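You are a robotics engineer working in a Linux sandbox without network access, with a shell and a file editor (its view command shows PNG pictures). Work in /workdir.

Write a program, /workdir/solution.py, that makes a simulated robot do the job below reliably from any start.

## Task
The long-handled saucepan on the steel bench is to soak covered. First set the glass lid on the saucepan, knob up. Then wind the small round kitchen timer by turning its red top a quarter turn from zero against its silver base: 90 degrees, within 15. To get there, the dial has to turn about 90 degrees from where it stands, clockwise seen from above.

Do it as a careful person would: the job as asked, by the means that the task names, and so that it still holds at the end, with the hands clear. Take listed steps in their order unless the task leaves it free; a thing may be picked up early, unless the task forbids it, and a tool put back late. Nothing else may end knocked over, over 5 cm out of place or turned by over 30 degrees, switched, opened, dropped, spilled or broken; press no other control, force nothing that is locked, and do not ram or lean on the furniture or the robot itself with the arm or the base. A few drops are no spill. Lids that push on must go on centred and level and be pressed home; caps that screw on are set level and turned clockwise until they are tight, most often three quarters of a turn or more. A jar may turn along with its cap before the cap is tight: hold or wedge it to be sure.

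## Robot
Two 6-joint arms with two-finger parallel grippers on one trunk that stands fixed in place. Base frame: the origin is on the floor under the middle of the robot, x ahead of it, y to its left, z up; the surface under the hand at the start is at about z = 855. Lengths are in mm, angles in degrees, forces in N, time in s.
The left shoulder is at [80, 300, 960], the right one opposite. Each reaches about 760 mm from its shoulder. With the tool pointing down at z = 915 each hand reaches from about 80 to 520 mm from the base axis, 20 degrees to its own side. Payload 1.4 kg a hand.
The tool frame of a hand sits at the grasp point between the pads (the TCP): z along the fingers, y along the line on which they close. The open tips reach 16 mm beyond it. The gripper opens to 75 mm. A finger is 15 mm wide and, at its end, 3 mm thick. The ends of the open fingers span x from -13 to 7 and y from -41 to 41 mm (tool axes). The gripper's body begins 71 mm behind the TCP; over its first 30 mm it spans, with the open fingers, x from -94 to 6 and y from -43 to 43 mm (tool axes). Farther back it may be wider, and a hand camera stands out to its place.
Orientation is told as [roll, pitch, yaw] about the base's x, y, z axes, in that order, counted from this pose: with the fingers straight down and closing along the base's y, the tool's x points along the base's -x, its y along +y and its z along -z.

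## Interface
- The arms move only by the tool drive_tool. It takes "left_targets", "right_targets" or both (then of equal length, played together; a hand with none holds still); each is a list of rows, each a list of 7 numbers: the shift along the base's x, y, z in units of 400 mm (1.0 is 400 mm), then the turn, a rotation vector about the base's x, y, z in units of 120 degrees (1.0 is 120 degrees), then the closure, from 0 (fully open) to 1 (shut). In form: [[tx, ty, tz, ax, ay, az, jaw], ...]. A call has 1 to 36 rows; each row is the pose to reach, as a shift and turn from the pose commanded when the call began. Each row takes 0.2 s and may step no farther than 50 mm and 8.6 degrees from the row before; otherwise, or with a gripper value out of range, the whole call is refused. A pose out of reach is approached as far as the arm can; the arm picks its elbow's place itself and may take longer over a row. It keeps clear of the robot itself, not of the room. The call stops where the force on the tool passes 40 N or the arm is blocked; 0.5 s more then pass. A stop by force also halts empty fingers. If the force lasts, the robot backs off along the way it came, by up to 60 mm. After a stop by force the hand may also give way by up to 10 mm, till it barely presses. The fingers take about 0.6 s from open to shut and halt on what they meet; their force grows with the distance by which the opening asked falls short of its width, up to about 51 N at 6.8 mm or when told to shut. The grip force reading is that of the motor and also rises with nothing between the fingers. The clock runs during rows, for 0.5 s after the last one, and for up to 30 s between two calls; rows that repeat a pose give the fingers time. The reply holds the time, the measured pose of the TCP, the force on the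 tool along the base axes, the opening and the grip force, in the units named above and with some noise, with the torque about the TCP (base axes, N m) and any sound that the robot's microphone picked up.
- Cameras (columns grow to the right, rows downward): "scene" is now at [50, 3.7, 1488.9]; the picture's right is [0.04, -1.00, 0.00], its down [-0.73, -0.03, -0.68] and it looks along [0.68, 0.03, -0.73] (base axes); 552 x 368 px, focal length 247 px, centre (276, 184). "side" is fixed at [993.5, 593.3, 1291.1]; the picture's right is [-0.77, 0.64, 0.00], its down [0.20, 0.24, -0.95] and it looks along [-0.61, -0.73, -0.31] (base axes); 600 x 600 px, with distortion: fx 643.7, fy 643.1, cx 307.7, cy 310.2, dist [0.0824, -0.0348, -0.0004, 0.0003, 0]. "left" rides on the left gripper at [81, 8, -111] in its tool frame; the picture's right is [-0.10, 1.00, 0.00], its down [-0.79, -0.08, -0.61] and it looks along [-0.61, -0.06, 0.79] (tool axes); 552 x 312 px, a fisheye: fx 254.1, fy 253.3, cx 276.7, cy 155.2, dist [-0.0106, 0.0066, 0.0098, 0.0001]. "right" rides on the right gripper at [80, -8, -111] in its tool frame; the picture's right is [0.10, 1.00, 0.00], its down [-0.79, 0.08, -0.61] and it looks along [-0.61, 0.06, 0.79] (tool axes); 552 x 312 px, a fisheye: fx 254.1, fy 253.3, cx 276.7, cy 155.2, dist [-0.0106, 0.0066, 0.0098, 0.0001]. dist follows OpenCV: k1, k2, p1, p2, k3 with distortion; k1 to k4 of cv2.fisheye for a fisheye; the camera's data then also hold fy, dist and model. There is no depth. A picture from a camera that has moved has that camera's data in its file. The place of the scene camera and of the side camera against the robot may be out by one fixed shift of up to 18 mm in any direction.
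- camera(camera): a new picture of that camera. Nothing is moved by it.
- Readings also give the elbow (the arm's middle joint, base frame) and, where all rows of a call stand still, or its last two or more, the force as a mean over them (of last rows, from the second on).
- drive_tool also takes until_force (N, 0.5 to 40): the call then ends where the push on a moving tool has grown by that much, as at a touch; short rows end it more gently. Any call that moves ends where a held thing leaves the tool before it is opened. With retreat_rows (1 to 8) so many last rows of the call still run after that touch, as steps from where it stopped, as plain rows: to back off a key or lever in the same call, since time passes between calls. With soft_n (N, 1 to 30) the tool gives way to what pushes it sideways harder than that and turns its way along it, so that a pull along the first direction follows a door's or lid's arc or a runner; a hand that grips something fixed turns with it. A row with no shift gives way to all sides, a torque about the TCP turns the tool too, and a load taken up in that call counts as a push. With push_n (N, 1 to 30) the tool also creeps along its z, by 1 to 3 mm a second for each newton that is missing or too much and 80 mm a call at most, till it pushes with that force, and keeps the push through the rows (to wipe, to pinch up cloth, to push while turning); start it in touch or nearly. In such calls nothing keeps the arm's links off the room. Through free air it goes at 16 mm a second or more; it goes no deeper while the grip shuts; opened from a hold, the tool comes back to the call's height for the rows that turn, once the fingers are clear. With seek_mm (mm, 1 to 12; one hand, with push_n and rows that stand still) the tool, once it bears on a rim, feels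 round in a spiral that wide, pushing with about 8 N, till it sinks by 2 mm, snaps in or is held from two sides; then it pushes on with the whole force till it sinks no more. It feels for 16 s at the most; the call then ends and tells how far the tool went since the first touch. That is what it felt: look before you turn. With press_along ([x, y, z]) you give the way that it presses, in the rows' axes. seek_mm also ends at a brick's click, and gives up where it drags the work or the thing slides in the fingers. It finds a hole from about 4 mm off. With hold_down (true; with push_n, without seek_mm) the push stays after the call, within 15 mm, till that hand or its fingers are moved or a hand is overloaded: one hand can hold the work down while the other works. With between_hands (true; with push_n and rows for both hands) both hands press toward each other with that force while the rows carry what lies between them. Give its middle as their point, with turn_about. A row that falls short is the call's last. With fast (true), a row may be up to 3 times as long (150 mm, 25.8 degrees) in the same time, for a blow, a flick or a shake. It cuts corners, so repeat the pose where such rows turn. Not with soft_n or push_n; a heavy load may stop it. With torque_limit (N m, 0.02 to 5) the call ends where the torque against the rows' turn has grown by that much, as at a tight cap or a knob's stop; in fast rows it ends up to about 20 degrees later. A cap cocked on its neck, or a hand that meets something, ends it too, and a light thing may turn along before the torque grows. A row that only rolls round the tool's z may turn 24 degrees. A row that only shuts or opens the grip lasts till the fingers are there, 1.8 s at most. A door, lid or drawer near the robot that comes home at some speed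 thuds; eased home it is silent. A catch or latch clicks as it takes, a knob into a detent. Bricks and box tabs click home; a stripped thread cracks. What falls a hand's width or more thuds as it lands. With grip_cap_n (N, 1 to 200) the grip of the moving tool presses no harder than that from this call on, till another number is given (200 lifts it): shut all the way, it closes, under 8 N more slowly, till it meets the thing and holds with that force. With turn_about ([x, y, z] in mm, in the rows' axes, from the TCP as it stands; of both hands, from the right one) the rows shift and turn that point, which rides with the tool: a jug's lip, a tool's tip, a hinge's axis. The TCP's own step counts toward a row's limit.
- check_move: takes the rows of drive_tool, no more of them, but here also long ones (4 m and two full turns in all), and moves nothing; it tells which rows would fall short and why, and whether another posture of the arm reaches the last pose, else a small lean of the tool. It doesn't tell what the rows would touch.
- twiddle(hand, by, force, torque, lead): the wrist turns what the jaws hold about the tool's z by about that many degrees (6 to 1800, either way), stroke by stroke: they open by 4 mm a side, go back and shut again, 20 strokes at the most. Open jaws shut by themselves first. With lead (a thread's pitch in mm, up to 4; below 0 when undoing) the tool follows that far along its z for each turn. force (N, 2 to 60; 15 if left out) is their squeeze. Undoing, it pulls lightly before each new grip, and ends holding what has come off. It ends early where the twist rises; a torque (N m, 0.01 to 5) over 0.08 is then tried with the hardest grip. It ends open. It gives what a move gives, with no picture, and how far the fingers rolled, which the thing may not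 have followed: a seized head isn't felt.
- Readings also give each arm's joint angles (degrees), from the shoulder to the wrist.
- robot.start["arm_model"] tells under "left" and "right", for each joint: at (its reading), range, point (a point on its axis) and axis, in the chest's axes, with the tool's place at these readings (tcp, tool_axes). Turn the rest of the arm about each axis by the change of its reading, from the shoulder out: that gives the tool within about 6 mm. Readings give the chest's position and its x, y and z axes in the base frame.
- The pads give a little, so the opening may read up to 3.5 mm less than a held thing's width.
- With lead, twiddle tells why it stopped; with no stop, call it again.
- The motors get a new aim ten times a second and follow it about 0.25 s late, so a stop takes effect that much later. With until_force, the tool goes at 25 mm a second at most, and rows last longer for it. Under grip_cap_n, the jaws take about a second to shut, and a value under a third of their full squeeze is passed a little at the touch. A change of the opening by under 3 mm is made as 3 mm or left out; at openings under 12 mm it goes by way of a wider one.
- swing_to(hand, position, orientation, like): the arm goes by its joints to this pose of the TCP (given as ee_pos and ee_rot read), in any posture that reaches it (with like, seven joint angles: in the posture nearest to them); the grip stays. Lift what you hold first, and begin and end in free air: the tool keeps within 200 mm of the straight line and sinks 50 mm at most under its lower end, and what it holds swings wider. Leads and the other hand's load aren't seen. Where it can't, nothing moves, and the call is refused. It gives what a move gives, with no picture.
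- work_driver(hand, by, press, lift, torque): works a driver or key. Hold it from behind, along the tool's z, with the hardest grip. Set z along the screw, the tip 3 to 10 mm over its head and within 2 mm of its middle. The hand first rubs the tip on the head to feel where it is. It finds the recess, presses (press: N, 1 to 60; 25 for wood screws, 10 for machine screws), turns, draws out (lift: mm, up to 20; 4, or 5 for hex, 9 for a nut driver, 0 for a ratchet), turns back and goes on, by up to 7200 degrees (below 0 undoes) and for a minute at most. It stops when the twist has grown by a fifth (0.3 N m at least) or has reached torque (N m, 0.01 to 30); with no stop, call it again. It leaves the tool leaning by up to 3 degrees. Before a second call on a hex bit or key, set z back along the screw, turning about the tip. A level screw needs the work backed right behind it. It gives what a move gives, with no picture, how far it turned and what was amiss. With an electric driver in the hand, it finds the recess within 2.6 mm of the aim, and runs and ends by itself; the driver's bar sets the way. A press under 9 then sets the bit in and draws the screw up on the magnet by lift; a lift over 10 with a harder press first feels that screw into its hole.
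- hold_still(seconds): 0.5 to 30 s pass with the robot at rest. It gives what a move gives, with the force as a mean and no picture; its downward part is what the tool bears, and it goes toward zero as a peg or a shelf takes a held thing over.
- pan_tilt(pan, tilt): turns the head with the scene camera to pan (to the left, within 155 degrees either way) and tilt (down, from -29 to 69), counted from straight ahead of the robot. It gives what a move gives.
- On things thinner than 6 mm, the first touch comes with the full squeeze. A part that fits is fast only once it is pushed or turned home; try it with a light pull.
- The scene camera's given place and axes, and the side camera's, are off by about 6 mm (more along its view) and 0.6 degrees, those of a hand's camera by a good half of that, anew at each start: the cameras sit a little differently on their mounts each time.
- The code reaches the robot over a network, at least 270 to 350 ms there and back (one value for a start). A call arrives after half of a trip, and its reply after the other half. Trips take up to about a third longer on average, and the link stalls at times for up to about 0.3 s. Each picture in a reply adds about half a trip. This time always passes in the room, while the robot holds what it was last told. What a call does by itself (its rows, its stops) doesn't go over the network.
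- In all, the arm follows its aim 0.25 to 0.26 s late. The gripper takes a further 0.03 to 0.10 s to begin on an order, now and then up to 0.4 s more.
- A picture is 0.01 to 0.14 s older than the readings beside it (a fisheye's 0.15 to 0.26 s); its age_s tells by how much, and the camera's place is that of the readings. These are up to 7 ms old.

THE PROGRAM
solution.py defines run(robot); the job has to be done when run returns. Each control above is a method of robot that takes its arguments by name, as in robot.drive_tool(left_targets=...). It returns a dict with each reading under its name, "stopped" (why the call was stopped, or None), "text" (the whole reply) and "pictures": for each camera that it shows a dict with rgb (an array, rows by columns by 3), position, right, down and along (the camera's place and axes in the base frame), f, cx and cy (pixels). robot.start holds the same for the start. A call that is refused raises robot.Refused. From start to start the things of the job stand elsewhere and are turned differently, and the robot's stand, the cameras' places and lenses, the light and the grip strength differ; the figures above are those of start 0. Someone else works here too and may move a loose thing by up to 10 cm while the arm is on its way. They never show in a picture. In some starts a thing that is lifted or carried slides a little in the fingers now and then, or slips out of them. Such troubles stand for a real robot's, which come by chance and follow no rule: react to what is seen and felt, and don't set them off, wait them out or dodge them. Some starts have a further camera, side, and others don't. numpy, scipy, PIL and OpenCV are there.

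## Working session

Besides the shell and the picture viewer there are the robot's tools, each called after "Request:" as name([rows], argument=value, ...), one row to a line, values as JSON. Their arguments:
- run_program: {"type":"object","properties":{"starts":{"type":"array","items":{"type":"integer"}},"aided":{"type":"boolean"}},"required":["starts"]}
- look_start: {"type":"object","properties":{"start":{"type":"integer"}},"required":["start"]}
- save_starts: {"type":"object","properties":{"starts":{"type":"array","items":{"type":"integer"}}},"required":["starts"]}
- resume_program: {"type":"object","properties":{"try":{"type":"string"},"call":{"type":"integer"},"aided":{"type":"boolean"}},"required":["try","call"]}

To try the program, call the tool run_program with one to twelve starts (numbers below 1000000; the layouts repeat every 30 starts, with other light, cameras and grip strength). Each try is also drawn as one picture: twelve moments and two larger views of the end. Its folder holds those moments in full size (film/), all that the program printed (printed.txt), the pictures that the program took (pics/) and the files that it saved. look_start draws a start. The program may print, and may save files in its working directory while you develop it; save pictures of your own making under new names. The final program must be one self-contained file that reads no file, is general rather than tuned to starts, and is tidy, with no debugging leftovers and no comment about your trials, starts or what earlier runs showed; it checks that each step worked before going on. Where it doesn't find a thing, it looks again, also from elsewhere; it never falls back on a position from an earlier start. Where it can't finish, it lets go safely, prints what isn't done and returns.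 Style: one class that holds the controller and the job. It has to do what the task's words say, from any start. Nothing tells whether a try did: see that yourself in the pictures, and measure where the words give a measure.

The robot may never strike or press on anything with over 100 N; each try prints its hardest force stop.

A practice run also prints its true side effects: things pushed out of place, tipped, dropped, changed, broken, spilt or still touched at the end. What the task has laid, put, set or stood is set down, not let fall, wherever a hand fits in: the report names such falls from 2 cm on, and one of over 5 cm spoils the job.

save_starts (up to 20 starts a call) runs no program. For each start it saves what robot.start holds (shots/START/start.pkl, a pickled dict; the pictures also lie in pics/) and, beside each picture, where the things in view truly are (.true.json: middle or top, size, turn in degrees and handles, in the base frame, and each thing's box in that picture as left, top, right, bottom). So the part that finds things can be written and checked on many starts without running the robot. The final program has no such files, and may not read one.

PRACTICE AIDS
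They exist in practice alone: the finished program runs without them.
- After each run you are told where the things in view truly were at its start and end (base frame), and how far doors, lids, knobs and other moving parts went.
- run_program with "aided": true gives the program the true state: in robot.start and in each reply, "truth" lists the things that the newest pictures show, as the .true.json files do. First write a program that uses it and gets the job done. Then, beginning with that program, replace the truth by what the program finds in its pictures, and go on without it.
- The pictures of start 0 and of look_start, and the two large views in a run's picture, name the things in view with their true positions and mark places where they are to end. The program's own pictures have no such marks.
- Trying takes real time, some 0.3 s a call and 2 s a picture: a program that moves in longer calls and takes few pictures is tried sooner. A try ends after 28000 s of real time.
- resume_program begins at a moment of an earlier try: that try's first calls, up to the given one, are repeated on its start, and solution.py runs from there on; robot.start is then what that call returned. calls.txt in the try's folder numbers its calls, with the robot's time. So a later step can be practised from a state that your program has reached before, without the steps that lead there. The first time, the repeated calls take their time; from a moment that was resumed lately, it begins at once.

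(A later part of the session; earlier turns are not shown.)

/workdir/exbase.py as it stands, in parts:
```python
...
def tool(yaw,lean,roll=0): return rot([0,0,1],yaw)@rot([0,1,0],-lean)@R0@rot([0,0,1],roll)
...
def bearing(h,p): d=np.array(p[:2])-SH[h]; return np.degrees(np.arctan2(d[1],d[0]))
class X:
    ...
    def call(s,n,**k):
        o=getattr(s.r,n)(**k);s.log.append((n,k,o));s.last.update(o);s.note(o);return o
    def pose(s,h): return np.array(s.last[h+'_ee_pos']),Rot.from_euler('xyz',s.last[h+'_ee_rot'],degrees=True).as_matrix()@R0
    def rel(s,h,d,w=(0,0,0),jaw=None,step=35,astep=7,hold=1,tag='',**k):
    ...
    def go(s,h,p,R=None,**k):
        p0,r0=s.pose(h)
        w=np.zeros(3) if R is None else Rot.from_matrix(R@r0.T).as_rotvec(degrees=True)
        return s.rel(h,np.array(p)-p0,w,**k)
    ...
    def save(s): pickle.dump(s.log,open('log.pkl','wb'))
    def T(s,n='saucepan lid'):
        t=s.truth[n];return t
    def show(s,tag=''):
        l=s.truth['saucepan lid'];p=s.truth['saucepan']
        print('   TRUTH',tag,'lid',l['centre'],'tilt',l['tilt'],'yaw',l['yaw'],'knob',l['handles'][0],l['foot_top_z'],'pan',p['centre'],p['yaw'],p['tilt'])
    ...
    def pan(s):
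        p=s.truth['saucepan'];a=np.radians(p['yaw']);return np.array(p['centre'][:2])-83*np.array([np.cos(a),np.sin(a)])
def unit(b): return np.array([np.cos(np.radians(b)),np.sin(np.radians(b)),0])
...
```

Request:
run_program(starts=[0], aided=true)

```text
start 0: the program ran to its end; ended at 265 s after 165 calls; force stops 0; side effects: none; picture: runs/009_start0/film.png
truly, at the start (base frame, mm): saucepan lid middle [570.0, -220.0, 884.0], turned -90.0 degrees; saucepan middle [630.0, -83.0, 904.0], turned -90.0 degrees; dial middle [561.0, 158.0, 903.0], turned to 0.0 degrees (shut 0.0, open 355.0); kitchen timer middle [561.0, 158.0, 872.0], turned -51.0 degrees; cutlery drawer middle [564.0, -475.0, 680.0], slid to 0.0 (shut 0.0, open 400.0); sponge middle [670.0, 530.0, 871.0]; utensil drawer middle [569.0, -5.0, 704.0], slid to 0.0 (shut 0.0, open 400.0); carrot end middle [785.0, 225.0, 863.0], turned -10.0 degrees; scouring pad middle [800.0, -240.0, 860.0], turned -90.0 degrees; carrot end middle [825.0, 210.0, 863.0], turned -90.0 degrees; steam pan middle [760.0, -560.0, 905.0], turned -90.0 degrees
truly, at the end (base frame, mm): saucepan lid middle [633.0, 0.0, 974.0], turned -71.0 degrees; saucepan middle [627.0, -84.0, 904.0], turned -89.0 degrees; dial middle [561.0, 158.0, 903.0], turned to 0.0 degrees (shut 0.0, open 355.0); kitchen timer middle [561.0, 158.0, 872.0], turned -51.0 degrees; steel scourer middle [840.0, -100.0, 872.0], turned -90.0 degrees; utensil drawer middle [569.0, -5.0, 704.0], slid to 0.0 (shut 0.0, open 400.0); carrot end middle [785.0, 225.0, 863.0], turned -10.0 degrees; carrot end middle [850.0, 170.0, 863.0], turned -50.0 degrees; carrot end middle [825.0, 210.0, 863.0], turned -90.0 degrees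; scouring pad middle [800.0, -240.0, 860.0], turned -90.0 degrees; sponge middle [670.0, 530.0, 871.0]; sanitiser pump middle [981.0, -60.0, 1074.0], slid to -0.0 (shut 0.0, open 20.0); dish soap pump middle [981.0, 100.0, 1074.0], slid to -0.0 (shut 0.0, open 20.0); sanitiser bottle middle [1000.0, -60.0, 947.0], turned -90.0 degrees; dish soap bottle middle [1000.0, 100.0, 947.0], turned -90.0 degrees; measuring jug middle [950.0, -280.0, 927.0], turned -90.0 degrees
truly, parts that move: dial turns from 0 (shut) to 355 (open) degrees: 0 at the start, 0 to 0 on the way, 0 at the end; cutlery drawer slides from 0 (shut) to 400 (open) mm: 0 at the start, 0 to 0 on the way, 0 at the end; utensil drawer slides from 0 (shut) to 400 (open) mm: 0 at the start, 0 to 0 on the way, 0 at the end; towel drawer slides from 0 (shut) to 400 (open) mm: 0 at the start, 0 to 0 on the way, 0 at the end; sanitiser pump slides from 0 (shut) to 20 (open) mm: -0 at the start, -0 to -0 on the way, -0 at the end; dish soap pump slides from 0 (shut) to 20 (open) mm: -0 at the start, -0 to -0 on the way, -0 at the end
  EASE rad -0.5 lat 0.3 z 988.0 tilt 23 pan [624.6  -2. ] lean 73.0 F [-3.2, -1.7, -2.4] w 40.1
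159  right d [0. 0. 0.] w [0. 0. 0.] moved [0.  0.1 0.1] pos [615.7, -2.3, 1008.7] [0.6, -73.0, 26.8] F [-2.8, -1.4, -1.8] [0.03, -0.04, 0.02] w 75.1 0.1 t 253.2 None []
   OPEN rad 11.1 lat -3.6 z 974.0 tilt 6 pan [624.6  -2. ] lean 73.0 F [-2.8, -1.4, -1.8] w 75.1
160  right d [ 18.3   2.3 -11.7] w [-7.1 13.2  0.4] moved [16.4  6.3 -3.8] pos [632.1, 4.0, 1004.9] [0.7, -58.6, 27.2] F [-0.3, 0.7, 0.2] [-0.01, 0.04, -0.05] w 75.1 0.1 t 254.9 None []
161  right d [ 1.9 -4.  -7.9] w [-0.6  0.4 -0. ] moved [ 2.2 -3.1 -5.6] pos [634.3, 0.9, 999.3] [-0.4, -58.3, 28.2] F [-3.8, -2.2, -0.8] [0.01, 0.0, -0.05] w 75.1 0.0 t 256.2 None []
162  right d [0. 0. 0.] w [0. 0. 0.] moved [ 0.8 -1.1 -2.4] pos [635.1, -0.2, 996.9] [-0.1, -57.9, 28.0] F [-4.5, -1.9, 0.6] [0.0, -0.01, -0.06] w 40.0 49.3 t 258.3 None []
163  right d [ 0.  0. 60.] w [ 1.9 -3.5  0. ] moved [-8.2 -4.3 25.9] pos [626.9, -4.5, 1022.8] [0.0, -56.3, 28.0] F [-6.8, -4.1, -6.0] [-0.01, -0.02, -0.01] w 40.0 49.8 t 259.9 None []
   TRUTH lift lid [627.0, -4.0, 998.0] tilt 4 yaw -71.0 knob [625.0, -4.0, 1022.0] [961.0, 1036.0] pan [626.0, -85.0, 904.0] -89.0 0
164  right d [  0.   0. -60.] w [0. 0. 0.] moved [  6.6   4.4 -26.2] pos [633.5, -0.1, 996.6] [1.2, -61.3, 27.1] F [3.2, 2.4, 4.4] [0.1, 0.13, 0.0] w 40.0 49.5 t 263.4 None []
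165  right d [0. 0. 0.] w [0. 0. 0.] moved [ 1.4 -0.3  0.7] pos [634.9, -0.4, 997.3] [0.6, -61.7, 27.4] F [2.1, 0.1, 3.0] [-0.01, 0.11, 0.0] w 74.9 0.0 t 265.2 None []
(8, 0, 'rad 8.8 lat -4.7 z 974.0 tilt 6 pan [630.   0.] lean 72.0 F [-0.7, -0.4, 0.4] w 75.1')
(8, 5, 'rad 9.0 lat 2.0 z 974.0 tilt 5 pan [629.   0.] lean 72.3 F [-1.1, -0.5, -0.7] w 75.1')
(8, -5, 'rad 5.3 lat -2.8 z 974.0 tilt 3 pan [628.  -1.] lean 73.2 F [-4.2, -1.8, -1.0] w 75.1')
(8, 9, 'rad -1.3 lat 1.8 z 971.0 tilt 0 pan [628.  -1.] lean 71.4 F [-1.5, -0.8, 0.2] w 75.1')
(8, -9, 'rad 7.0 lat -6.0 z 974.0 tilt 5 pan [626.  -2.] lean 72.7 F [-4.3, -2.1, -0.4] w 75.1')
(3, 5, 'rad -1.3 lat 1.8 z 971.0 tilt 0 pan [626.  -2.] lean 72.1 F [-1.7, -0.8, -0.3] w 75.1')
(13, -5, 'rad 8.4 lat -2.2 z 974.0 tilt 5 pan [624.6  -2. ] lean 71.7 F [-2.1, -1.4, -0.4] w 75.1')
(13, 0, 'rad 11.5 lat -4.9 z 974.0 tilt 7 pan [624.6  -2. ] lean 71.3 F [0.2, -0.6, 0.6] w 75.1')
(3, 0, 'rad 11.1 lat -3.6 z 974.0 tilt 6 pan [624.6  -2. ] lean 73.0 F [-2.8, -1.4, -1.8] w 75.1')
.
.
.
.
.
.
.
.
.
.
.
.
.
.
.
.
.
.
.
.
.
.
.
.
.
.
.
.
.
.
```

```bash
cd /workdir; grep -E "^   |stopped|^\(" runs/009_start0/printed.txt | cut -c1-150 | head -130
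```

```text
   TRUTH lift lid [561.0, -222.0, 893.0] tilt 1 yaw -90.0 knob [561.0, -222.0, 917.0] [863.0, 924.0] pan [630.0, -83.0, 904.0] -90.0 0
   TRUTH pull lid [499.0, -222.0, 897.0] tilt 1 yaw -90.0 knob [500.0, -221.0, 920.0] [865.0, 929.0] pan [630.0, -83.0, 904.0] -90.0 0
   TRUTH up lid [502.0, -221.0, 1002.0] tilt 1 yaw -90.0 knob [503.0, -221.0, 1025.0] [971.0, 1034.0] pan [630.0, -83.0, 904.0] -90.0 0
   HOVER 8 0 rad 9.9 lat 1.6 z 1000.0 tilt 9 pan [630.   0.] lean 66.0 F [-3.1, -1.5, -2.6] w 39.8
   DOWN rad 8.5 lat 1.2 z 987.0 tilt 9 pan [630.   0.] lean 65.8 F [-4.7, -2.2, -3.5] w 40.0
   DOWN rad 9.4 lat 0.7 z 980.0 tilt 9 pan [630.   0.] lean 66.3 F [5.1, 2.2, 0.2] w 40.0
   DOWN rad 13.0 lat 1.1 z 980.0 tilt 9 pan [630.   0.] lean 68.1 F [3.3, 1.9, 0.8] w 40.1
   DRAG rad 12.5 lat 0.2 z 980.0 tilt 10 pan [630.   0.] lean 69.7 F [5.8, 3.0, 0.1] w 40.1
   DRAG rad 9.3 lat -3.8 z 976.0 tilt 10 pan [630.   0.] lean 70.2 F [5.9, 1.9, -0.2] w 40.1
   DRAG rad 8.4 lat -3.3 z 977.0 tilt 11 pan [630.   0.] lean 71.6 F [7.2, 3.6, 0.6] w 40.1
   DRAG rad 6.7 lat -2.4 z 979.0 tilt 13 pan [630.   0.] lean 72.9 F [8.4, 3.9, -0.6] w 40.1
   PRESS rad 7.5 lat -2.8 z 978.0 tilt 12 pan [630.   0.] lean 74.0 F [7.3, 3.4, 0.7] w 40.1
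   EASE rad 6.2 lat -3.3 z 978.0 tilt 10 pan [630.   0.] lean 72.0 F [-4.2, -2.6, -1.3] w 40.1
   OPEN rad 8.8 lat -4.7 z 974.0 tilt 6 pan [630.   0.] lean 72.0 F [-0.7, -0.4, 0.4] w 75.1
   TRUTH lift lid [631.0, -5.0, 998.0] tilt 4 yaw -72.0 knob [629.0, -4.0, 1021.0] [960.0, 1035.0] pan [630.0, -83.0, 904.0] -90.0 0
   HOVER 8 5 rad 8.2 lat 7.0 z 998.0 tilt 12 pan [630.   0.] lean 65.9 F [7.3, 3.6, -1.7] w 40.0
   DOWN rad 7.3 lat 7.5 z 990.0 tilt 13 pan [630.   0.] lean 66.2 F [6.4, 3.7, -2.1] w 40.1
   DOWN rad 8.2 lat 7.0 z 985.0 tilt 13 pan [630.   0.] lean 66.9 F [5.8, 3.4, -0.8] w 40.1
   DOWN rad 10.0 lat 6.1 z 983.0 tilt 12 pan [630.   0.] lean 68.3 F [6.7, 3.3, -0.3] w 40.1
   DRAG rad 7.7 lat 3.9 z 983.0 tilt 12 pan [630.   0.] lean 69.5 F [6.8, 3.9, -1.0] w 40.1
   DRAG rad 4.5 lat -0.1 z 981.0 tilt 13 pan [630.   0.] lean 70.3 F [7.2, 4.3, -0.5] w 40.1
   DRAG rad 3.6 lat 0.4 z 983.0 tilt 15 pan [629.   0.] lean 71.7 F [7.3, 4.3, -0.1] w 40.1
   DRAG rad 1.4 lat 0.4 z 986.0 tilt 16 pan [629.   0.] lean 73.1 F [8.4, 3.6, -0.3] w 40.1
   PRESS rad 2.2 lat -0.0 z 985.0 tilt 16 pan [629.   0.] lean 74.1 F [7.0, 2.8, 0.6] w 40.1
   EASE rad 2.2 lat -0.0 z 984.0 tilt 15 pan [629.   0.] lean 72.3 F [-3.5, -2.4, -2.6] w 40.1
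   OPEN rad 9.0 lat 2.0 z 974.0 tilt 5 pan [629.   0.] lean 72.3 F [-1.1, -0.5, -0.7] w 75.1
   TRUTH lift lid [627.0, 1.0, 995.0] tilt 3 yaw -72.0 knob [626.0, 1.0, 1018.0] [960.0, 1031.0] pan [629.0, -83.0, 904.0] -90.0 0
   HOVER 8 -5 rad 7.4 lat -8.4 z 995.0 tilt 12 pan [627.6  -0. ] lean 65.9 F [5.5, 3.4, -0.9] w 40.0
   DOWN rad 6.5 lat -7.9 z 986.0 tilt 12 pan [627.6  -0. ] lean 66.1 F [6.7, 2.6, -1.5] w 40.1
   DOWN rad 8.7 lat -8.0 z 984.0 tilt 11 pan [627.6  -0. ] lean 67.5 F [7.2, 3.1, -0.6] w 40.1
   DOWN rad 10.1 lat -7.6 z 982.0 tilt 9 pan [627.6  -0. ] lean 68.6 F [6.9, 4.0, 0.0] w 40.1
   DRAG rad 7.9 lat -7.5 z 982.0 tilt 9 pan [627.6  -0. ] lean 70.0 F [7.0, 3.4, 0.1] w 40.1
   DRAG rad 7.0 lat -7.0 z 984.0 tilt 11 pan [627.6  -0. ] lean 71.5 F [7.4, 4.8, -0.3] w 40.1
   DRAG rad 3.4 lat -6.3 z 986.0 tilt 12 pan [629.   0.] lean 72.8 F [8.1, 4.6, 0.0] w 40.1
   DRAG rad 1.3 lat -4.1 z 988.0 tilt 13 pan [629.   0.] lean 74.1 F [9.0, 4.2, -0.2] w 40.1
   PRESS rad 1.3 lat -4.1 z 987.0 tilt 13 pan [629.   0.] lean 75.4 F [7.5, 4.7, -0.2] w 40.1
   EASE rad 0.8 lat -2.7 z 985.0 tilt 10 pan [628.  -1.] lean 73.2 F [-4.2, -1.1, -2.8] w 40.1
   OPEN rad 5.3 lat -2.8 z 974.0 tilt 3 pan [628.  -1.] lean 73.2 F [-4.2, -1.8, -1.0] w 75.1
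   TRUTH lift lid [626.0, -5.0, 996.0] tilt 2 yaw -71.0 knob [626.0, -5.0, 1019.0] [962.0, 1030.0] pan [628.0, -84.0, 904.0] -90.0 0
   HOVER 8 9 rad 7.8 lat 10.6 z 997.0 tilt 10 pan [628.  -1.] lean 65.8 F [5.7, 2.6, -2.8] w 40.0
   DOWN rad 6.5 lat 10.2 z 986.0 tilt 10 pan [628.  -1.] lean 65.9 F [6.7, 3.9, -0.5] w 40.1
   DOWN rad 7.8 lat 10.6 z 984.0 tilt 10 pan [628.  -1.] lean 67.1 F [8.1, 3.4, -0.3] w 40.1
   DOWN rad 9.6 lat 9.6 z 983.0 tilt 9 pan [628.  -1.] lean 68.5 F [6.7, 3.3, -1.3] w 40.1
   DRAG rad 7.4 lat 9.7 z 983.0 tilt 10 pan [628.  -1.] lean 69.9 F [8.0, 3.7, -0.6] w 40.1
   DRAG rad 5.1 lat 7.5 z 985.0 tilt 11 pan [628.  -1.] lean 71.2 F [7.2, 4.3, -0.9] w 40.1
   DRAG rad 3.3 lat 6.2 z 987.0 tilt 12 pan [628.  -1.] lean 72.5 F [7.2, 4.3, -0.8] w 40.1
   DRAG rad 0.6 lat 5.4 z 989.0 tilt 13 pan [628.  -1.] lean 73.6 F [7.5, 3.6, 1.0] w 40.1
   PRESS rad 1.0 lat 4.0 z 987.0 tilt 12 pan [628.  -1.] lean 74.8 F [7.7, 3.8, 1.2] w 40.1
   EASE rad -4.8 lat 3.7 z 979.0 tilt 6 pan [628.  -1.] lean 71.5 F [-4.2, -4.6, -2.8] w 40.1
   OPEN rad -1.3 lat 1.8 z 971.0 tilt 0 pan [628.  -1.] lean 71.4 F [-1.5, -0.8, 0.2] w 75.1
   TRUTH lift lid [618.0, -5.0, 991.0] tilt 0 yaw -73.0 knob [618.0, -5.0, 1014.0] [961.0, 1021.0] pan [628.0, -84.0, 904.0] -89.0 0
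   HOVER 8 -9 rad 7.4 lat -8.4 z 999.0 tilt 10 pan [626.6  -1. ] lean 66.2 F [1.6, 0.4, -3.8] w 40.0
   DOWN rad 5.2 lat -8.3 z 988.0 tilt 10 pan [626.6  -1. ] lean 65.9 F [-0.5, 0.0, -2.7] w 40.3
   DOWN rad 7.4 lat -8.4 z 983.0 tilt 10 pan [626.6  -1. ] lean 66.7 F [5.5, 3.5, -2.2] w 40.3
   DOWN rad 8.3 lat -8.9 z 980.0 tilt 8 pan [626.6  -1. ] lean 68.0 F [5.8, 3.4, -0.5] w 40.3
   DRAG rad 7.4 lat -8.4 z 982.0 tilt 9 pan [626.6  -1. ] lean 69.6 F [7.7, 4.0, -0.7] w 40.3
   DRAG rad 6.5 lat -7.9 z 984.0 tilt 10 pan [625.6  -1. ] lean 71.1 F [7.2, 4.3, -1.1] w 40.3
   DRAG rad 4.7 lat -7.0 z 986.0 tilt 12 pan [625.6  -1. ] lean 72.5 F [8.7, 4.8, -0.1] w 40.3
   DRAG rad -0.6 lat -5.4 z 986.0 tilt 11 pan [627.  -1.] lean 73.4 F [7.7, 4.0, 0.1] w 40.3
   PRESS rad -0.1 lat -4.5 z 985.0 tilt 11 pan [627.  -1.] lean 74.6 F [6.6, 3.5, -0.2] w 40.3
   EASE rad -0.1 lat -4.5 z 984.0 tilt 9 pan [627.  -2.] lean 72.7 F [-3.4, -0.6, -1.9] w 40.3
   OPEN rad 7.0 lat -6.0 z 974.0 tilt 5 pan [626.  -2.] lean 72.7 F [-4.3, -2.1, -0.4] w 75.1
   TRUTH lift lid [627.0, -8.0, 999.0] tilt 4 yaw -72.0 knob [625.0, -7.0, 1022.0] [961.0, 1037.0] pan [626.0, -85.0, 904.0] -90.0 0
   HOVER 3 5 rad 3.7 lat 7.1 z 997.0 tilt 10 pan [626.  -2.] lean 66.0 F [5.7, 3.7, -1.4] w 39.8
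   DOWN rad 2.4 lat 6.7 z 989.0 tilt 10 pan [626.  -2.] lean 65.8 F [6.6, 3.4, -1.6] w 40.1
   DOWN rad 2.4 lat 6.7 z 984.0 tilt 9 pan [626.  -2.] lean 66.8 F [7.0, 3.7, -1.1] w 40.0
   DOWN rad 3.3 lat 6.2 z 981.0 tilt 7 pan [626.  -2.] lean 67.9 F [5.0, 2.8, -2.0] w 40.0
   DRAG rad -0.3 lat 5.8 z 981.0 tilt 7 pan [626.  -2.] lean 68.9 F [6.5, 3.0, -0.4] w 40.0
   DRAG rad -3.0 lat 5.0 z 980.0 tilt 7 pan [626.  -2.] lean 69.8 F [6.8, 4.1, 0.2] w 40.0
   DRAG rad -4.8 lat 3.7 z 981.0 tilt 7 pan [626.  -2.] lean 71.3 F [7.7, 4.2, -0.9] w 40.0
   DRAG rad -5.7 lat 4.1 z 983.0 tilt 9 pan [626.  -2.] lean 72.7 F [8.5, 4.1, -0.5] w 40.0
   PRESS rad -5.7 lat 4.1 z 982.0 tilt 8 pan [626.  -2.] lean 73.9 F [6.7, 3.1, 0.5] w 40.0
   EASE rad -5.7 lat 4.1 z 982.0 tilt 8 pan [626.  -2.] lean 72.1 F [-4.6, -0.6, -3.0] w 40.0
   OPEN rad -1.3 lat 1.8 z 971.0 tilt 0 pan [626.  -2.] lean 72.1 F [-1.7, -0.8, -0.3] w 75.1
   TRUTH lift lid [616.0, -6.0, 989.0] tilt 2 yaw -73.0 knob [616.0, -5.0, 1012.0] [957.0, 1022.0] pan [626.0, -85.0, 904.0] -89.0 0
   HOVER 13 -5 rad 13.3 lat -5.8 z 994.0 tilt 7 pan [624.6  -2. ] lean 65.5 F [2.7, 2.1, -4.2] w 40.0
   DOWN rad 12.4 lat -5.4 z 992.0 tilt 8 pan [624.6  -2. ] lean 66.2 F [5.0, 2.8, -2.2] w 40.1
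   DOWN rad 12.4 lat -5.4 z 981.0 tilt 8 pan [624.6  -2. ] lean 66.0 F [4.9, 3.0, -1.0] w 40.1
   DOWN rad 13.7 lat -4.9 z 977.0 tilt 9 pan [624.6  -2. ] lean 67.0 F [6.2, 3.0, -1.4] w 40.1
   DRAG rad 12.4 lat -5.4 z 978.0 tilt 10 pan [624.6  -2. ] lean 68.5 F [7.1, 4.8, -1.0] w 40.1
   DRAG rad 9.3 lat -2.6 z 980.0 tilt 11 pan [624.6  -2. ] lean 69.6 F [7.0, 4.4, -0.9] w 40.1
   DRAG rad 7.5 lat -1.7 z 981.0 tilt 12 pan [624.6  -2. ] lean 70.9 F [7.1, 4.3, -0.6] w 40.1
   DRAG rad 4.9 lat -0.3 z 981.0 tilt 13 pan [624.6  -2. ] lean 71.8 F [6.9, 4.8, -0.5] w 40.1
   PRESS rad 5.3 lat 0.6 z 980.0 tilt 12 pan [624.6  -2. ] lean 73.0 F [6.5, 3.9, 0.3] w 40.1
   EASE rad 5.3 lat 0.6 z 980.0 tilt 11 pan [624.6  -2. ] lean 71.3 F [-5.1, -1.3, -3.0] w 40.1
   OPEN rad 8.4 lat -2.2 z 974.0 tilt 5 pan [624.6  -2. ] lean 71.7 F [-2.1, -1.4, -0.4] w 75.1
   TRUTH lift lid [625.0, -6.0, 997.0] tilt 4 yaw -71.0 knob [624.0, -6.0, 1020.0] [960.0, 1034.0] pan [626.0, -85.0, 904.0] -89.0 0
   HOVER 13 0 rad 13.5 lat 2.0 z 999.0 tilt 12 pan [626.  -2.] lean 66.0 F [7.1, 3.9, -1.7] w 39.8
   DOWN rad 12.1 lat 1.5 z 988.0 tilt 12 pan [626.  -2.] lean 65.5 F [7.6, 3.8, -2.9] w 40.1
   DOWN rad 11.2 lat 2.0 z 980.0 tilt 12 pan [626.  -2.] lean 65.8 F [7.0, 4.0, -1.3] w 40.1
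   DOWN rad 14.8 lat 0.1 z 978.0 tilt 13 pan [626.  -2.] lean 67.5 F [11.7, 5.6, -0.6] w 40.1
   DRAG rad 10.7 lat -1.1 z 978.0 tilt 14 pan [626.  -2.] lean 68.2 F [6.4, 2.8, -1.2] w 40.1
   DRAG rad 8.5 lat -1.1 z 978.0 tilt 15 pan [626.  -2.] lean 69.4 F [2.7, 1.4, -1.6] w 40.1
   DRAG rad 5.8 lat 0.3 z 980.0 tilt 16 pan [626.  -2.] lean 70.8 F [7.4, 4.2, -0.9] w 40.1
   DRAG rad 6.2 lat 0.1 z 982.0 tilt 18 pan [624.6  -2. ] lean 72.1 F [7.7, 3.8, -0.6] w 40.1
   PRESS rad 6.2 lat 0.1 z 981.0 tilt 17 pan [624.6  -2. ] lean 73.2 F [6.9, 3.9, 1.0] w 40.1
   EASE rad 5.8 lat -0.8 z 981.0 tilt 16 pan [624.6  -2. ] lean 71.3 F [-4.3, -2.6, -3.1] w 40.1
   OPEN rad 11.5 lat -4.9 z 974.0 tilt 7 pan [624.6  -2. ] lean 71.3 F [0.2, -0.6, 0.6] w 75.1
   TRUTH lift lid [629.0, -5.0, 994.0] tilt 5 yaw -70.0 knob [627.0, -5.0, 1017.0] [954.0, 1033.0] pan [626.0, -85.0, 904.0] -89.0 0
   HOVER 3 0 rad 3.1 lat 0.6 z 997.0 tilt 14 pan [624.6  -2. ] lean 66.3 F [7.5, 4.0, -1.0] w 39.8
   DOWN rad 1.3 lat 1.6 z 989.0 tilt 14 pan [624.6  -2. ] lean 66.0 F [5.6, 3.1, -1.8] w 40.1
   DOWN rad 3.1 lat 0.6 z 984.0 tilt 15 pan [624.6  -2. ] lean 66.9 F [5.2, 2.9, -2.0] w 40.1
   DOWN rad 5.3 lat 0.6 z 982.0 tilt 15 pan [624.6  -2. ] lean 68.0 F [5.9, 2.3, -1.0] w 40.1
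   DRAG rad 3.5 lat -0.7 z 982.0 tilt 17 pan [624.6  -2. ] lean 69.5 F [7.6, 3.2, -1.1] w 40.1
   DRAG rad 2.6 lat -0.2 z 984.0 tilt 18 pan [624.6  -2. ] lean 71.1 F [9.9, 4.4, -0.1] w 40.1
   DRAG rad 1.8 lat 0.2 z 986.0 tilt 20 pan [624.6  -2. ] lean 72.4 F [8.2, 3.1, -0.8] w 40.1
   DRAG rad -1.4 lat 0.7 z 988.0 tilt 23 pan [624.6  -2. ] lean 73.6 F [8.4, 4.1, -0.7] w 40.1
   PRESS rad -0.5 lat 0.3 z 987.0 tilt 23 pan [624.6  -2. ] lean 74.8 F [7.9, 3.5, 0.9] w 40.1
   EASE rad -0.5 lat 0.3 z 988.0 tilt 23 pan [624.6  -2. ] lean 73.0 F [-3.2, -1.7, -2.4] w 40.1
   OPEN rad 11.1 lat -3.6 z 974.0 tilt 6 pan [624.6  -2. ] lean 73.0 F [-2.8, -1.4, -1.8] w 75.1
   TRUTH lift lid [627.0, -4.0, 998.0] tilt 4 yaw -71.0 knob [625.0, -4.0, 1022.0] [961.0, 1036.0] pan [626.0, -85.0, 904.0] -89.0 0
(8, 0, 'rad 8.8 lat -4.7 z 974.0 tilt 6 pan [630.   0.] lean 72.0 F [-0.7, -0.4, 0.4] w 75.1')
(8, 5, 'rad 9.0 lat 2.0 z 974.0 tilt 5 pan [629.   0.] lean 72.3 F [-1.1, -0.5, -0.7] w 75.1')
(8, -5, 'rad 5.3 lat -2.8 z 974.0 tilt 3 pan [628.  -1.] lean 73.2 F [-4.2, -1.8, -1.0] w 75.1')
(8, 9, 'rad -1.3 lat 1.8 z 971.0 tilt 0 pan [628.  -1.] lean 71.4 F [-1.5, -0.8, 0.2] w 75.1')
(8, -9, 'rad 7.0 lat -6.0 z 974.0 tilt 5 pan [626.  -2.] lean 72.7 F [-4.3, -2.1, -0.4] w 75.1')
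(3, 5, 'rad -1.3 lat 1.8 z 971.0 tilt 0 pan [626.  -2.] lean 72.1 F [-1.7, -0.8, -0.3] w 75.1')
(13, -5, 'rad 8.4 lat -2.2 z 974.0 tilt 5 pan [624.6  -2. ] lean 71.7 F [-2.1, -1.4, -0.4] w 75.1')
(13, 0, 'rad 11.5 lat -4.9 z 974.0 tilt 7 pan [624.6  -2. ] lean 71.3 F [0.2, -0.6, 0.6] w 75.1')
(3, 0, 'rad 11.1 lat -3.6 z 974.0 tilt 6 pan [624.6  -2. ] lean 73.0 F [-2.8, -1.4, -1.8] w 75.1')
```

```bash
cd /workdir; sed -n 14,40p runs/009_start0/printed.txt | grep -v "^   " | sed 's/.*pos//' | cut -c1-140
cat > ex1.py <<'E'
def lean_of(R): return np.degrees(np.arccos(-R[2,2]))
def pick(x,h,L=58,cap=200):
    for n in range(4):
        x.rel(h,[0,0,0],jaw=0,hold=2)
        k=np.array(x.T()['handles'][0]);b=bearing(h,k);u=unit(b)
        x.go(h,k-30*u+[0,0,30],tool(b,L))
        k=np.array(x.T()['handles'][0])
        x.go(h,k,tool(b,L));x.go(h,k,tool(b,L))
        x.rel(h,[0,0,0],jaw=1,hold=2,grip_cap_n=cap)
        x.rel(h,[0,0,38],-4*x.pose(h)[1][:,1]);x.show('lift')
        if x.last[h+'_width']<30: continue
        x.rel(h,[-60,0,0]);x.show('pull')
        if x.last[h+'_width']<30: continue
        x.rel(h,[0,0,110]);x.show('up')
        if x.last[h+'_width']>30: return
def run(robot):
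    x=X(robot);h='right'
    def off():
        l=x.T();d=np.r_[np.array(l['centre'][:2])-x.pan(),0];k=np.array(l['handles'][0])-x.pose(h)[0]
        return f"rad {d@u:.1f} lat {d@v:.1f} z {l['centre'][2]} tilt {l['tilt']} pan {x.pan()} lean {lean_of(x.pose(h)[1]):.1f} k {np.array([k@u,k@v,k[2]])} w {x.last[h+'_width']} {x.last[h+'_finger_force']}"
    res=[];L=58
    try:
        x.rel('right',[0,0,70])
        pick(x,h)
        c=np.r_[x.pan(),1025];b=bearing(h,c);u=unit(b);v=unit(b+90)
        x.go(h,c,tool(b,L+2))
        for r,l in ((5,0),(0,6),(-6,-3),(6,-6),(-7,5),(9,4)):
            o=r*u+l*v
            for i in range(3):
                if x.last[h+'_width']<30: return
                x.rel(h,np.r_[x.pan()+o[:2]-x.T()['centre'][:2],992-x.T()['centre'][2]],(lean_of(x.pose(h)[1])-L-2)*v)
            print('   HOVER',r,l,off())
            x.rel(h,[0,0,-20],2*v,step=5);print('   DOWN',off())
            x.rel(h,[0,0,-18],2*v,step=5,grip_cap_n=6);print('   DOWN',off())
            prev=np.zeros(3)
            for rad in (8,13):
                pts=[rad*(np.cos(a)*u+np.sin(a)*v) for a in np.radians(np.arange(0,361,30))]
                for part in (pts[:7],pts[7:]):
                    x.call('drive_tool',right_targets=[list((p-prev)/400)+[0,0,0,1] for p in part]);prev=part[-1];print('   STIR',rad,off())
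            x.rel(h,-prev);print('   BACK',off())
            x.rel(h,[0,0,0],jaw=0,hold=3);print('   OPEN',off());res.append((r,l,off()))
            k=np.array(x.T()['handles'][0])
            x.go(h,k,tool(b,L));x.go(h,k,tool(b,L))
            x.rel(h,[0,0,0],jaw=1,hold=2,grip_cap_n=200)
            x.rel(h,[0,0,60],-4*x.pose(h)[1][:,1])
        x.rel(h,[0,0,-60],step=5);x.rel(h,[0,0,0],jaw=0,hold=3)
    finally:
        x.save()
        print('.\n'*30)
E
cat exbase.py ex1.py > solution.py
```

```text
 [631.1, 6.4, 1019.7] [0.6, -65.7, 27.0] F [-7.1, -4.8, -5.1] [0.01, -0.02, 0.0] w 39.8 48.6 t 19.1 None []
 [633.9, 6.7, 1023.5] [0.7, -66.0, 26.9] F [-12.8, -7.6, -6.2] [0.04, -0.07, -0.03] w 39.8 48.7 t 20.4 None []
 [634.3, 6.5, 1024.0] [0.7, -66.0, 26.9] F [-3.1, -1.5, -2.6] [-0.02, 0.01, 0.02] w 39.8 48.9 t 21.7 None []
 [634.2, 5.7, 1010.8] [0.7, -65.8, 26.8] F [-4.7, -2.2, -3.5] [0.0, -0.01, -0.01] w 40.0 21.7 t 23.1 None []
 [634.6, 6.2, 1004.6] [0.8, -66.3, 26.7] F [5.1, 2.2, 0.2] [-0.11, 0.17, -0.02] w 40.0 21.6 t 24.7 None []
 [637.6, 7.8, 1003.4] [1.0, -68.1, 26.5] F [3.3, 1.9, 0.8] [-0.02, 0.2, 0.09] w 40.1 21.6 t 26.1 None []
 [637.1, 7.6, 1003.0] [1.7, -69.7, 25.7] F [5.8, 3.0, 0.1] [0.09, 0.13, 0.01] w 40.1 21.8 t 27.8 None []
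 [635.6, 3.1, 999.2] [2.4, -70.2, 24.4] F [5.9, 1.9, -0.2] [0.19, 0.03, 0.0] w 40.1 22.6 t 29.4 None []
 [633.8, 2.9, 999.9] [1.5, -71.6, 25.4] F [7.2, 3.6, 0.6] [0.04, 0.14, -0.06] w 40.1 22.0 t 31.1 None []
 [631.4, 2.7, 1001.1] [0.8, -72.9, 26.5] F [8.4, 3.9, -0.6] [-0.04, 0.08, -0.01] w 40.1 21.6 t 32.8 None []
 [632.5, 2.8, 1000.2] [1.3, -74.0, 25.8] F [7.3, 3.4, 0.7] [0.02, 0.09, 0.04] w 40.1 22.2 t 34.3 None []
 [632.4, 2.4, 1000.2] [1.1, -72.0, 26.0] F [-4.2, -2.6, -1.3] [0.13, -0.07, 0.0] w 40.1 22.1 t 36.0 None []
 [633.0, 0.9, 1000.2] [1.0, -72.0, 25.8] F [-0.7, -0.4, 0.4] [0.04, 0.01, 0.02] w 75.1 0.0 t 39.2 None []
 [634.6, 4.3, 998.6] [0.3, -58.2, 28.1] F [-6.4, -3.1, -2.8] [0.02, -0.01, -0.06] w 75.1 0.1 t 40.8 None []
 [636.4, 2.5, 998.4] [0.1, -57.8, 28.2] F [1.5, 0.3, 0.7] [0.02, 0.01, 0.02] w 75.1 0.0 t 42.1 None []
 [638.1, -0.2, 997.9] [-0.8, -57.8, 28.5] F [1.3, 0.8, 2.4] [-0.08, 0.1, 0.02] w 40.0 50.8 t 44.1 None []
```

Request:
run_program(starts=[0], aided=true)

```text
start 0: the program ran to its end; ended at 175 s after 102 calls; force stops 0; side effects: saucepan lid is still touched; picture: runs/010_start0/film.png
truly, at the start (base frame, mm): saucepan lid middle [570.0, -220.0, 884.0], turned -90.0 degrees; saucepan middle [630.0, -83.0, 904.0], turned -90.0 degrees; dial middle [561.0, 158.0, 903.0], turned to 0.0 degrees (shut 0.0, open 355.0); kitchen timer middle [561.0, 158.0, 872.0], turned -51.0 degrees; cutlery drawer middle [564.0, -475.0, 680.0], slid to 0.0 (shut 0.0, open 400.0); sponge middle [670.0, 530.0, 871.0]; utensil drawer middle [569.0, -5.0, 704.0], slid to 0.0 (shut 0.0, open 400.0); carrot end middle [785.0, 225.0, 863.0], turned -10.0 degrees; scouring pad middle [800.0, -240.0, 860.0], turned -90.0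 degrees; carrot end middle [825.0, 210.0, 863.0], turned -90.0 degrees; steam pan middle [760.0, -560.0, 905.0], turned -90.0 degrees
truly, at the end (base frame, mm): saucepan lid middle [655.0, 19.0, 975.0], turned -71.0 degrees; saucepan middle [639.0, -74.0, 904.0], turned -92.0 degrees; dial middle [561.0, 158.0, 903.0], turned to 0.0 degrees (shut 0.0, open 355.0); kitchen timer middle [561.0, 158.0, 872.0], turned -51.0 degrees; steel scourer middle [840.0, -100.0, 872.0], turned -90.0 degrees; carrot end middle [785.0, 225.0, 863.0], turned -10.0 degrees; carrot end middle [850.0, 170.0, 863.0], turned -50.0 degrees; carrot end middle [825.0, 210.0, 863.0], turned -90.0 degrees; utensil drawer middle [569.0, -5.0, 704.0], slid to 0.0 (shut 0.0, open 400.0); scouring pad middle [800.0, -240.0, 860.0], turned -90.0 degrees; sanitiser pump middle [981.0, -60.0, 1074.0], slid to -0.0 (shut 0.0, open 20.0); dish soap pump middle [981.0, 100.0, 1074.0], slid to -0.0 (shut 0.0, open 20.0); sponge middle [670.0, 530.0, 871.0]; sanitiser bottle middle [1000.0, -60.0, 947.0], turned -90.0 degrees; dish soap bottle middle [1000.0, 100.0, 947.0], turned -90.0 degrees; measuring jug middle [950.0, -280.0, 927.0], turned -90.0 degrees
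truly, parts that move: dial turns from 0 (shut) to 355 (open) degrees: 0 at the start, 0 to 0 on the way, 0 at the end; cutlery drawer slides from 0 (shut) to 400 (open) mm: 0 at the start, 0 to 0 on the way, 0 at the end; utensil drawer slides from 0 (shut) to 400 (open) mm: 0 at the start, 0 to 0 on the way, 0 at the end; towel drawer slides from 0 (shut) to 400 (open) mm: 0 at the start, 0 to 0 on the way, 0 at the end; sanitiser pump slides from 0 (shut) to 20 (open) mm: -0 at the start, -0 to -0 on the way, -0 at the end; dish soap pump slides from 0 (shut) to 20 (open) mm: -0 at the start, -0 to -0 on the way, -0 at the end
.2] [0.02, -0.04, -0.01] w 40.0 50.3 t 152.0 None []
   DOWN rad 8.7 lat 3.4 z 981.0 tilt 4 pan [640.9   7.9] lean 58.9 k [-0.1 -2.6 -0.6] w 40.0 50.3
90  right d [  0.   0. -18.] w [-0.9  1.8  0. ] moved [ 2.6  1.  -3.6] pos [647.5, 18.4, 1001.0] [0.0, -59.0, 27.8] F [-6.9, -2.9, -1.9] [0.03, 0.01, 0.06] w 40.5 8.2 t 153.8 None []
   DOWN rad 11.8 lat 2.9 z 978.0 tilt 3 pan [640.9   7.9] lean 59.0 k [-0.7 -2.4  0. ] w 40.5 8.2
   STIR 8 rad 11.9 lat 5.1 z 974.0 tilt 6 pan [640.9   7.9] lean 60.0 k [-0.1 -2.5  0.6] w 40.7 8.9
   STIR 8 rad 20.8 lat 4.9 z 976.0 tilt 6 pan [640.9   7.9] lean 58.5 k [-0.2 -2.4  0.9] w 40.5 8.7
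   STIR 13 rad 23.5 lat 5.8 z 976.0 tilt 5 pan [640.9   7.9] lean 58.8 k [ 0.5 -2.3  0.7] w 40.5 8.2
   STIR 13 rad 25.3 lat 4.8 z 977.0 tilt 5 pan [640.9   7.9] lean 59.0 k [1.5 1.  1.7] w 40.5 8.0
95  right d [-11.5  -6.1  -0. ] w [0. 0. 0.] moved [-7.3 -4.9 -1.3] pos [650.9, 16.5, 997.0] [-0.2, -59.8, 27.8] F [0.4, 2.2, -1.6] [-0.03, -0.12, -0.1] w 40.7 7.9 t 161.8 None []
   BACK rad 15.9 lat 4.1 z 975.0 tilt 8 pan [640.9   7.9] lean 59.8 k [-0.6  0.9  1. ] w 40.7 7.9
96  right d [0. 0. 0.] w [0. 0. 0.] moved [0.5 1.2 1.4] pos [651.4, 17.7, 998.4] [0.2, -60.3, 27.8] F [1.6, 0.1, -0.5] [0.02, 0.03, 0.0] w 74.5 0.2 t 163.7 None []
   OPEN rad 15.9 lat 4.1 z 975.0 tilt 8 pan [640.9   7.9] lean 60.3 k [-1.6  0.  -0.4] w 74.5 0.2
97  right d [-1.4 -0.7 -0.4] w [-1.2  2.  -0.2] moved [-1.1 -0.6 22.6] pos [650.3, 17.1, 1021.0] [0.0, -60.6, 28.0] F [-6.0, -2.4, -0.4] [0.04, -0.01, -0.05] w 74.5 0.0 t 164.9 None []
98  right d [ -0.3  -0.1 -23. ] w [-1.2  2.3 -0.2] moved [  0.1  -0.5 -29. ] pos [650.4, 16.6, 992.0] [0.0, -57.5, 27.8] F [2.6, 1.2, 1.4] [0.02, -0.01, 0.04] w 74.5 0.1 t 166.2 None []
99  right d [0. 0. 0.] w [0. 0. 0.] moved [0.7 0.9 2.9] pos [651.1, 17.5, 994.9] [-0.1, -57.8, 27.9] F [3.1, 1.9, 3.1] [-0.02, -0.03, 0.04] w 40.0 50.7 t 167.9 None []
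100  right d [ 0.  0. 60.] w [ 1.9 -3.5  0. ] moved [-9.7 -6.6  4.6] pos [641.4, 10.9, 999.5] [-0.6, -54.6, 28.2] F [1.1, 0.1, -3.0] [-0.05, 0.02, -0.02] w 40.0 50.4 t 169.3 None []
101  right d [  0.   0. -60.] w [0. 0. 0.] moved [12.4  7.2 -5.9] pos [653.8, 18.1, 993.6] [-0.9, -62.9, 28.4] F [7.1, 4.1, 6.7] [-0.07, 0.18, 0.04] w 40.0 50.9 t 172.8 None []
102  right d [0. 0. 0.] w [0. 0. 0.] moved [-1.1 -0.9 -6. ] pos [652.7, 17.2, 987.6] [-0.8, -62.0, 28.4] F [0.7, 1.3, 3.1] [-0.02, 0.06, 0.03] w 75.1 0.0 t 174.6 None []
.
.
.
.
.
.
.
.
.
.
.
.
.
.
.
.
.
.
.
.
.
.
.
.
.
.
.
.
.
.
```

```bash
cd /workdir; d=$(ls -d runs/* | tail -1); grep -E "^   |stopped" $d/printed.txt | cut -c1-130 | head -70
```

```text
   TRUTH lift lid [560.0, -222.0, 891.0] tilt 1 yaw -90.0 knob [561.0, -222.0, 914.0] [859.0, 922.0] pan [630.0, -83.0, 904.0] -90
   TRUTH pull lid [499.0, -221.0, 894.0] tilt 2 yaw -90.0 knob [499.0, -221.0, 917.0] [861.0, 926.0] pan [630.0, -83.0, 904.0] -90
   TRUTH up lid [501.0, -221.0, 1000.0] tilt 1 yaw -90.0 knob [501.0, -221.0, 1023.0] [968.0, 1032.0] pan [630.0, -83.0, 904.0] -9
   HOVER 5 0 rad 4.9 lat 0.8 z 992.0 tilt 1 pan [630.   0.] lean 59.9 k [-2.2 -1.8 -3.8] w 40.0 51.1
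   DOWN rad 5.4 lat 1.7 z 981.0 tilt 0 pan [630.   0.] lean 59.0 k [-2.2 -1.  -3. ] w 40.0 51.5
   DOWN rad 4.1 lat 1.3 z 973.0 tilt 2 pan [630.   0.] lean 58.0 k [-2.9 -2.3 -2.6] w 40.5 7.8
   STIR 8 rad 5.0 lat 1.9 z 974.0 tilt 3 pan [633.4   3. ] lean 60.4 k [-3.  -0.9 -3. ] w 40.5 7.3
   STIR 8 rad 1.8 lat 0.2 z 970.0 tilt 0 pan [635.4   4. ] lean 56.9 k [-3.7 -1.5 -2.3] w 40.5 7.9
   STIR 13 rad -2.2 lat 1.2 z 974.0 tilt 2 pan [637.4   6. ] lean 61.2 k [-3.7  0.7 -3.1] w 40.5 8.3
   STIR 13 rad 2.7 lat -0.3 z 971.0 tilt 1 pan [637.4   6. ] lean 56.9 k [-4.9 -2.  -2. ] w 40.5 7.4
   BACK rad 2.7 lat -0.3 z 970.0 tilt 0 pan [637.4   6. ] lean 59.2 k [-3.9 -2.1 -2. ] w 40.5 8.2
   OPEN rad 2.7 lat -0.3 z 970.0 tilt 0 pan [637.4   6. ] lean 59.7 k [-4.3 -1.8 -4.5] w 75.1 0.0
   HOVER 0 6 rad 1.1 lat 7.3 z 995.0 tilt 2 pan [637.4   6. ] lean 60.4 k [ 0.1 -1.7 -4.3] w 40.0 51.0
   DOWN rad -0.7 lat 8.3 z 988.0 tilt 2 pan [637.4   6. ] lean 59.6 k [-0.5 -1.6 -2.9] w 40.0 50.7
   DOWN rad -2.0 lat 7.9 z 980.0 tilt 1 pan [637.4   6. ] lean 58.6 k [-0.5 -1.6 -3.3] w 40.5 7.4
   STIR 8 rad -1.9 lat 12.3 z 977.0 tilt 0 pan [637.4   6. ] lean 60.1 k [-0.3  0.6 -3.1] w 40.5 8.0
   STIR 8 rad 4.6 lat 5.5 z 978.0 tilt 1 pan [637.4   6. ] lean 58.5 k [-0.4 -2.5 -2.3] w 40.5 7.8
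   STIR 13 rad -10.8 lat 17.0 z 977.0 tilt 2 pan [638.4   6. ] lean 59.6 k [ 0.6  1.7 -2.8] w 40.5 8.3
   STIR 13 rad 5.0 lat 1.9 z 981.0 tilt 7 pan [638.4   6. ] lean 58.3 k [-0.3 -3.4 -2.2] w 40.5 8.0
   BACK rad 1.4 lat 1.5 z 972.0 tilt 1 pan [638.4   6. ] lean 58.5 k [-0.4 -2.9 -3.5] w 40.5 7.9
   OPEN rad 0.5 lat 2.0 z 971.0 tilt 0 pan [638.4   6. ] lean 61.2 k [ -5.5  -5.6 -18.1] w 74.5 0.0
   HOVER -6 -3 rad -4.5 lat -5.5 z 994.0 tilt 2 pan [637.4   6. ] lean 60.4 k [ 2.2  1.1 -9.2] w 39.8 51.4
   DOWN rad -5.4 lat -5.0 z 991.0 tilt 2 pan [637.4   6. ] lean 60.1 k [ 2.   0.8 -8.4] w 39.8 51.4
   DOWN rad -9.9 lat -4.9 z 978.0 tilt 0 pan [637.4   6. ] lean 58.4 k [ 1.8  0.4 -8.5] w 40.3 9.0
   STIR 8 rad -9.8 lat -2.7 z 976.0 tilt 3 pan [637.4   6. ] lean 59.5 k [ 2.1  2.  -8.7] w 40.3 8.5
   STIR 8 rad -2.4 lat -10.0 z 979.0 tilt 4 pan [637.4   6. ] lean 58.5 k [ 2.  -1.6 -8.5] w 40.3 8.7
   STIR 13 rad -6.6 lat 1.2 z 983.0 tilt 9 pan [637.4   6. ] lean 60.9 k [ 2.5  1.3 -8.5] w 40.5 9.0
   STIR 13 rad 7.4 lat -10.7 z 980.0 tilt 5 pan [637.4   6. ] lean 58.8 k [ 1.6 -1.9 -7.6] w 40.3 8.3
   BACK rad 0.8 lat -6.1 z 977.0 tilt 3 pan [637.4   6. ] lean 59.8 k [ 2.9 -1.1 -9.2] w 40.3 8.5
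   OPEN rad 1.3 lat -5.2 z 974.0 tilt 3 pan [637.4   6. ] lean 61.6 k [  2.7   1.  -24. ] w 75.1 0.2
   HOVER 6 -6 rad 8.4 lat -6.7 z 988.0 tilt 3 pan [637.4   6. ] lean 60.0 k [-1.6  0.7 -0.4] w 39.8 51.4
   DOWN rad 3.9 lat -6.6 z 980.0 tilt 2 pan [637.4   6. ] lean 58.6 k [-0.6  0.8  0.7] w 39.8 50.8
   DOWN rad 5.3 lat -6.2 z 975.0 tilt 3 pan [637.4   6. ] lean 58.0 k [-1.9  1.3  1.9] w 40.3 8.4
   STIR 8 rad 3.1 lat -5.0 z 973.0 tilt 4 pan [639.9   6.9] lean 59.7 k [-1.7  1.2  1.5] w 40.3 8.1
   STIR 8 rad 6.2 lat -10.0 z 977.0 tilt 3 pan [640.9   6.9] lean 57.5 k [-2.2 -1.   1.6] w 40.3 8.2
   STIR 13 rad 0.9 lat -7.2 z 976.0 tilt 5 pan [640.9   7.9] lean 60.8 k [-2.3  1.   0.5] w 40.3 7.4
   STIR 13 rad 13.7 lat -15.0 z 976.0 tilt 4 pan [641.9   7.9] lean 58.7 k [-2.9 -2.8  0.5] w 40.3 7.8
   BACK rad 9.7 lat -14.1 z 976.0 tilt 5 pan [641.9   7.9] lean 60.1 k [-2.1 -2.1  0.7] w 40.3 7.6
   OPEN rad 8.8 lat -11.4 z 974.0 tilt 8 pan [641.9   7.9] lean 60.2 k [-3.7  0.8 -1.3] w 75.1 0.0
   HOVER -7 5 rad -7.8 lat 8.7 z 991.0 tilt 7 pan [641.9   7.9] lean 59.3 k [ 0.2 -1.3 -1.9] w 39.6 51.4
   DOWN rad -10.0 lat 8.7 z 988.0 tilt 6 pan [641.9   7.9] lean 58.7 k [ 0.4 -1.8 -1.3] w 39.6 50.4
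   DOWN rad -8.6 lat 9.1 z 985.0 tilt 6 pan [641.9   7.9] lean 58.8 k [ 0.7 -2.1 -0.6] w 40.1 7.3
   STIR 8 rad -10.6 lat 3.3 z 981.0 tilt 4 pan [641.9   7.9] lean 61.2 k [-3.1 -2.9 -6.6] w 40.3 8.7
   STIR 8 rad -8.8 lat 0.2 z 978.0 tilt 7 pan [641.9   7.9] lean 58.5 k [-3.5 -2.7 -5.5] w 40.3 8.5
   STIR 13 rad -8.8 lat 2.4 z 986.0 tilt 7 pan [640.9   7.9] lean 62.2 k [-2.9 -2.9 -5.4] w 40.3 8.6
   STIR 13 rad 0.6 lat 3.1 z 975.0 tilt 3 pan [640.9   7.9] lean 58.6 k [-3.7 -2.1 -5.2] w 40.3 8.5
   BACK rad -2.1 lat 2.3 z 976.0 tilt 3 pan [640.9   7.9] lean 60.2 k [-2.5 -2.8 -6.1] w 40.3 8.6
   OPEN rad 1.0 lat 1.8 z 971.0 tilt 0 pan [640.9   7.9] lean 60.1 k [  1.9  -8.2 -13.6] w 75.1 0.1
   HOVER 9 4 rad 10.0 lat 3.8 z 994.0 tilt 4 pan [640.9   7.9] lean 60.0 k [ 0.4 -2.2 -0.5] w 40.0 50.2
   DOWN rad 8.7 lat 3.4 z 981.0 tilt 4 pan [640.9   7.9] lean 58.9 k [-0.1 -2.6 -0.6] w 40.0 50.3
   DOWN rad 11.8 lat 2.9 z 978.0 tilt 3 pan [640.9   7.9] lean 59.0 k [-0.7 -2.4  0. ] w 40.5 8.2
   STIR 8 rad 11.9 lat 5.1 z 974.0 tilt 6 pan [640.9   7.9] lean 60.0 k [-0.1 -2.5  0.6] w 40.7 8.9
   STIR 8 rad 20.8 lat 4.9 z 976.0 tilt 6 pan [640.9   7.9] lean 58.5 k [-0.2 -2.4  0.9] w 40.5 8.7
   STIR 13 rad 23.5 lat 5.8 z 976.0 tilt 5 pan [640.9   7.9] lean 58.8 k [ 0.5 -2.3  0.7] w 40.5 8.2
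   STIR 13 rad 25.3 lat 4.8 z 977.0 tilt 5 pan [640.9   7.9] lean 59.0 k [1.5 1.  1.7] w 40.5 8.0
   BACK rad 15.9 lat 4.1 z 975.0 tilt 8 pan [640.9   7.9] lean 59.8 k [-0.6  0.9  1. ] w 40.7 7.9
   OPEN rad 15.9 lat 4.1 z 975.0 tilt 8 pan [640.9   7.9] lean 60.3 k [-1.6  0.  -0.4] w 74.5 0.2
```

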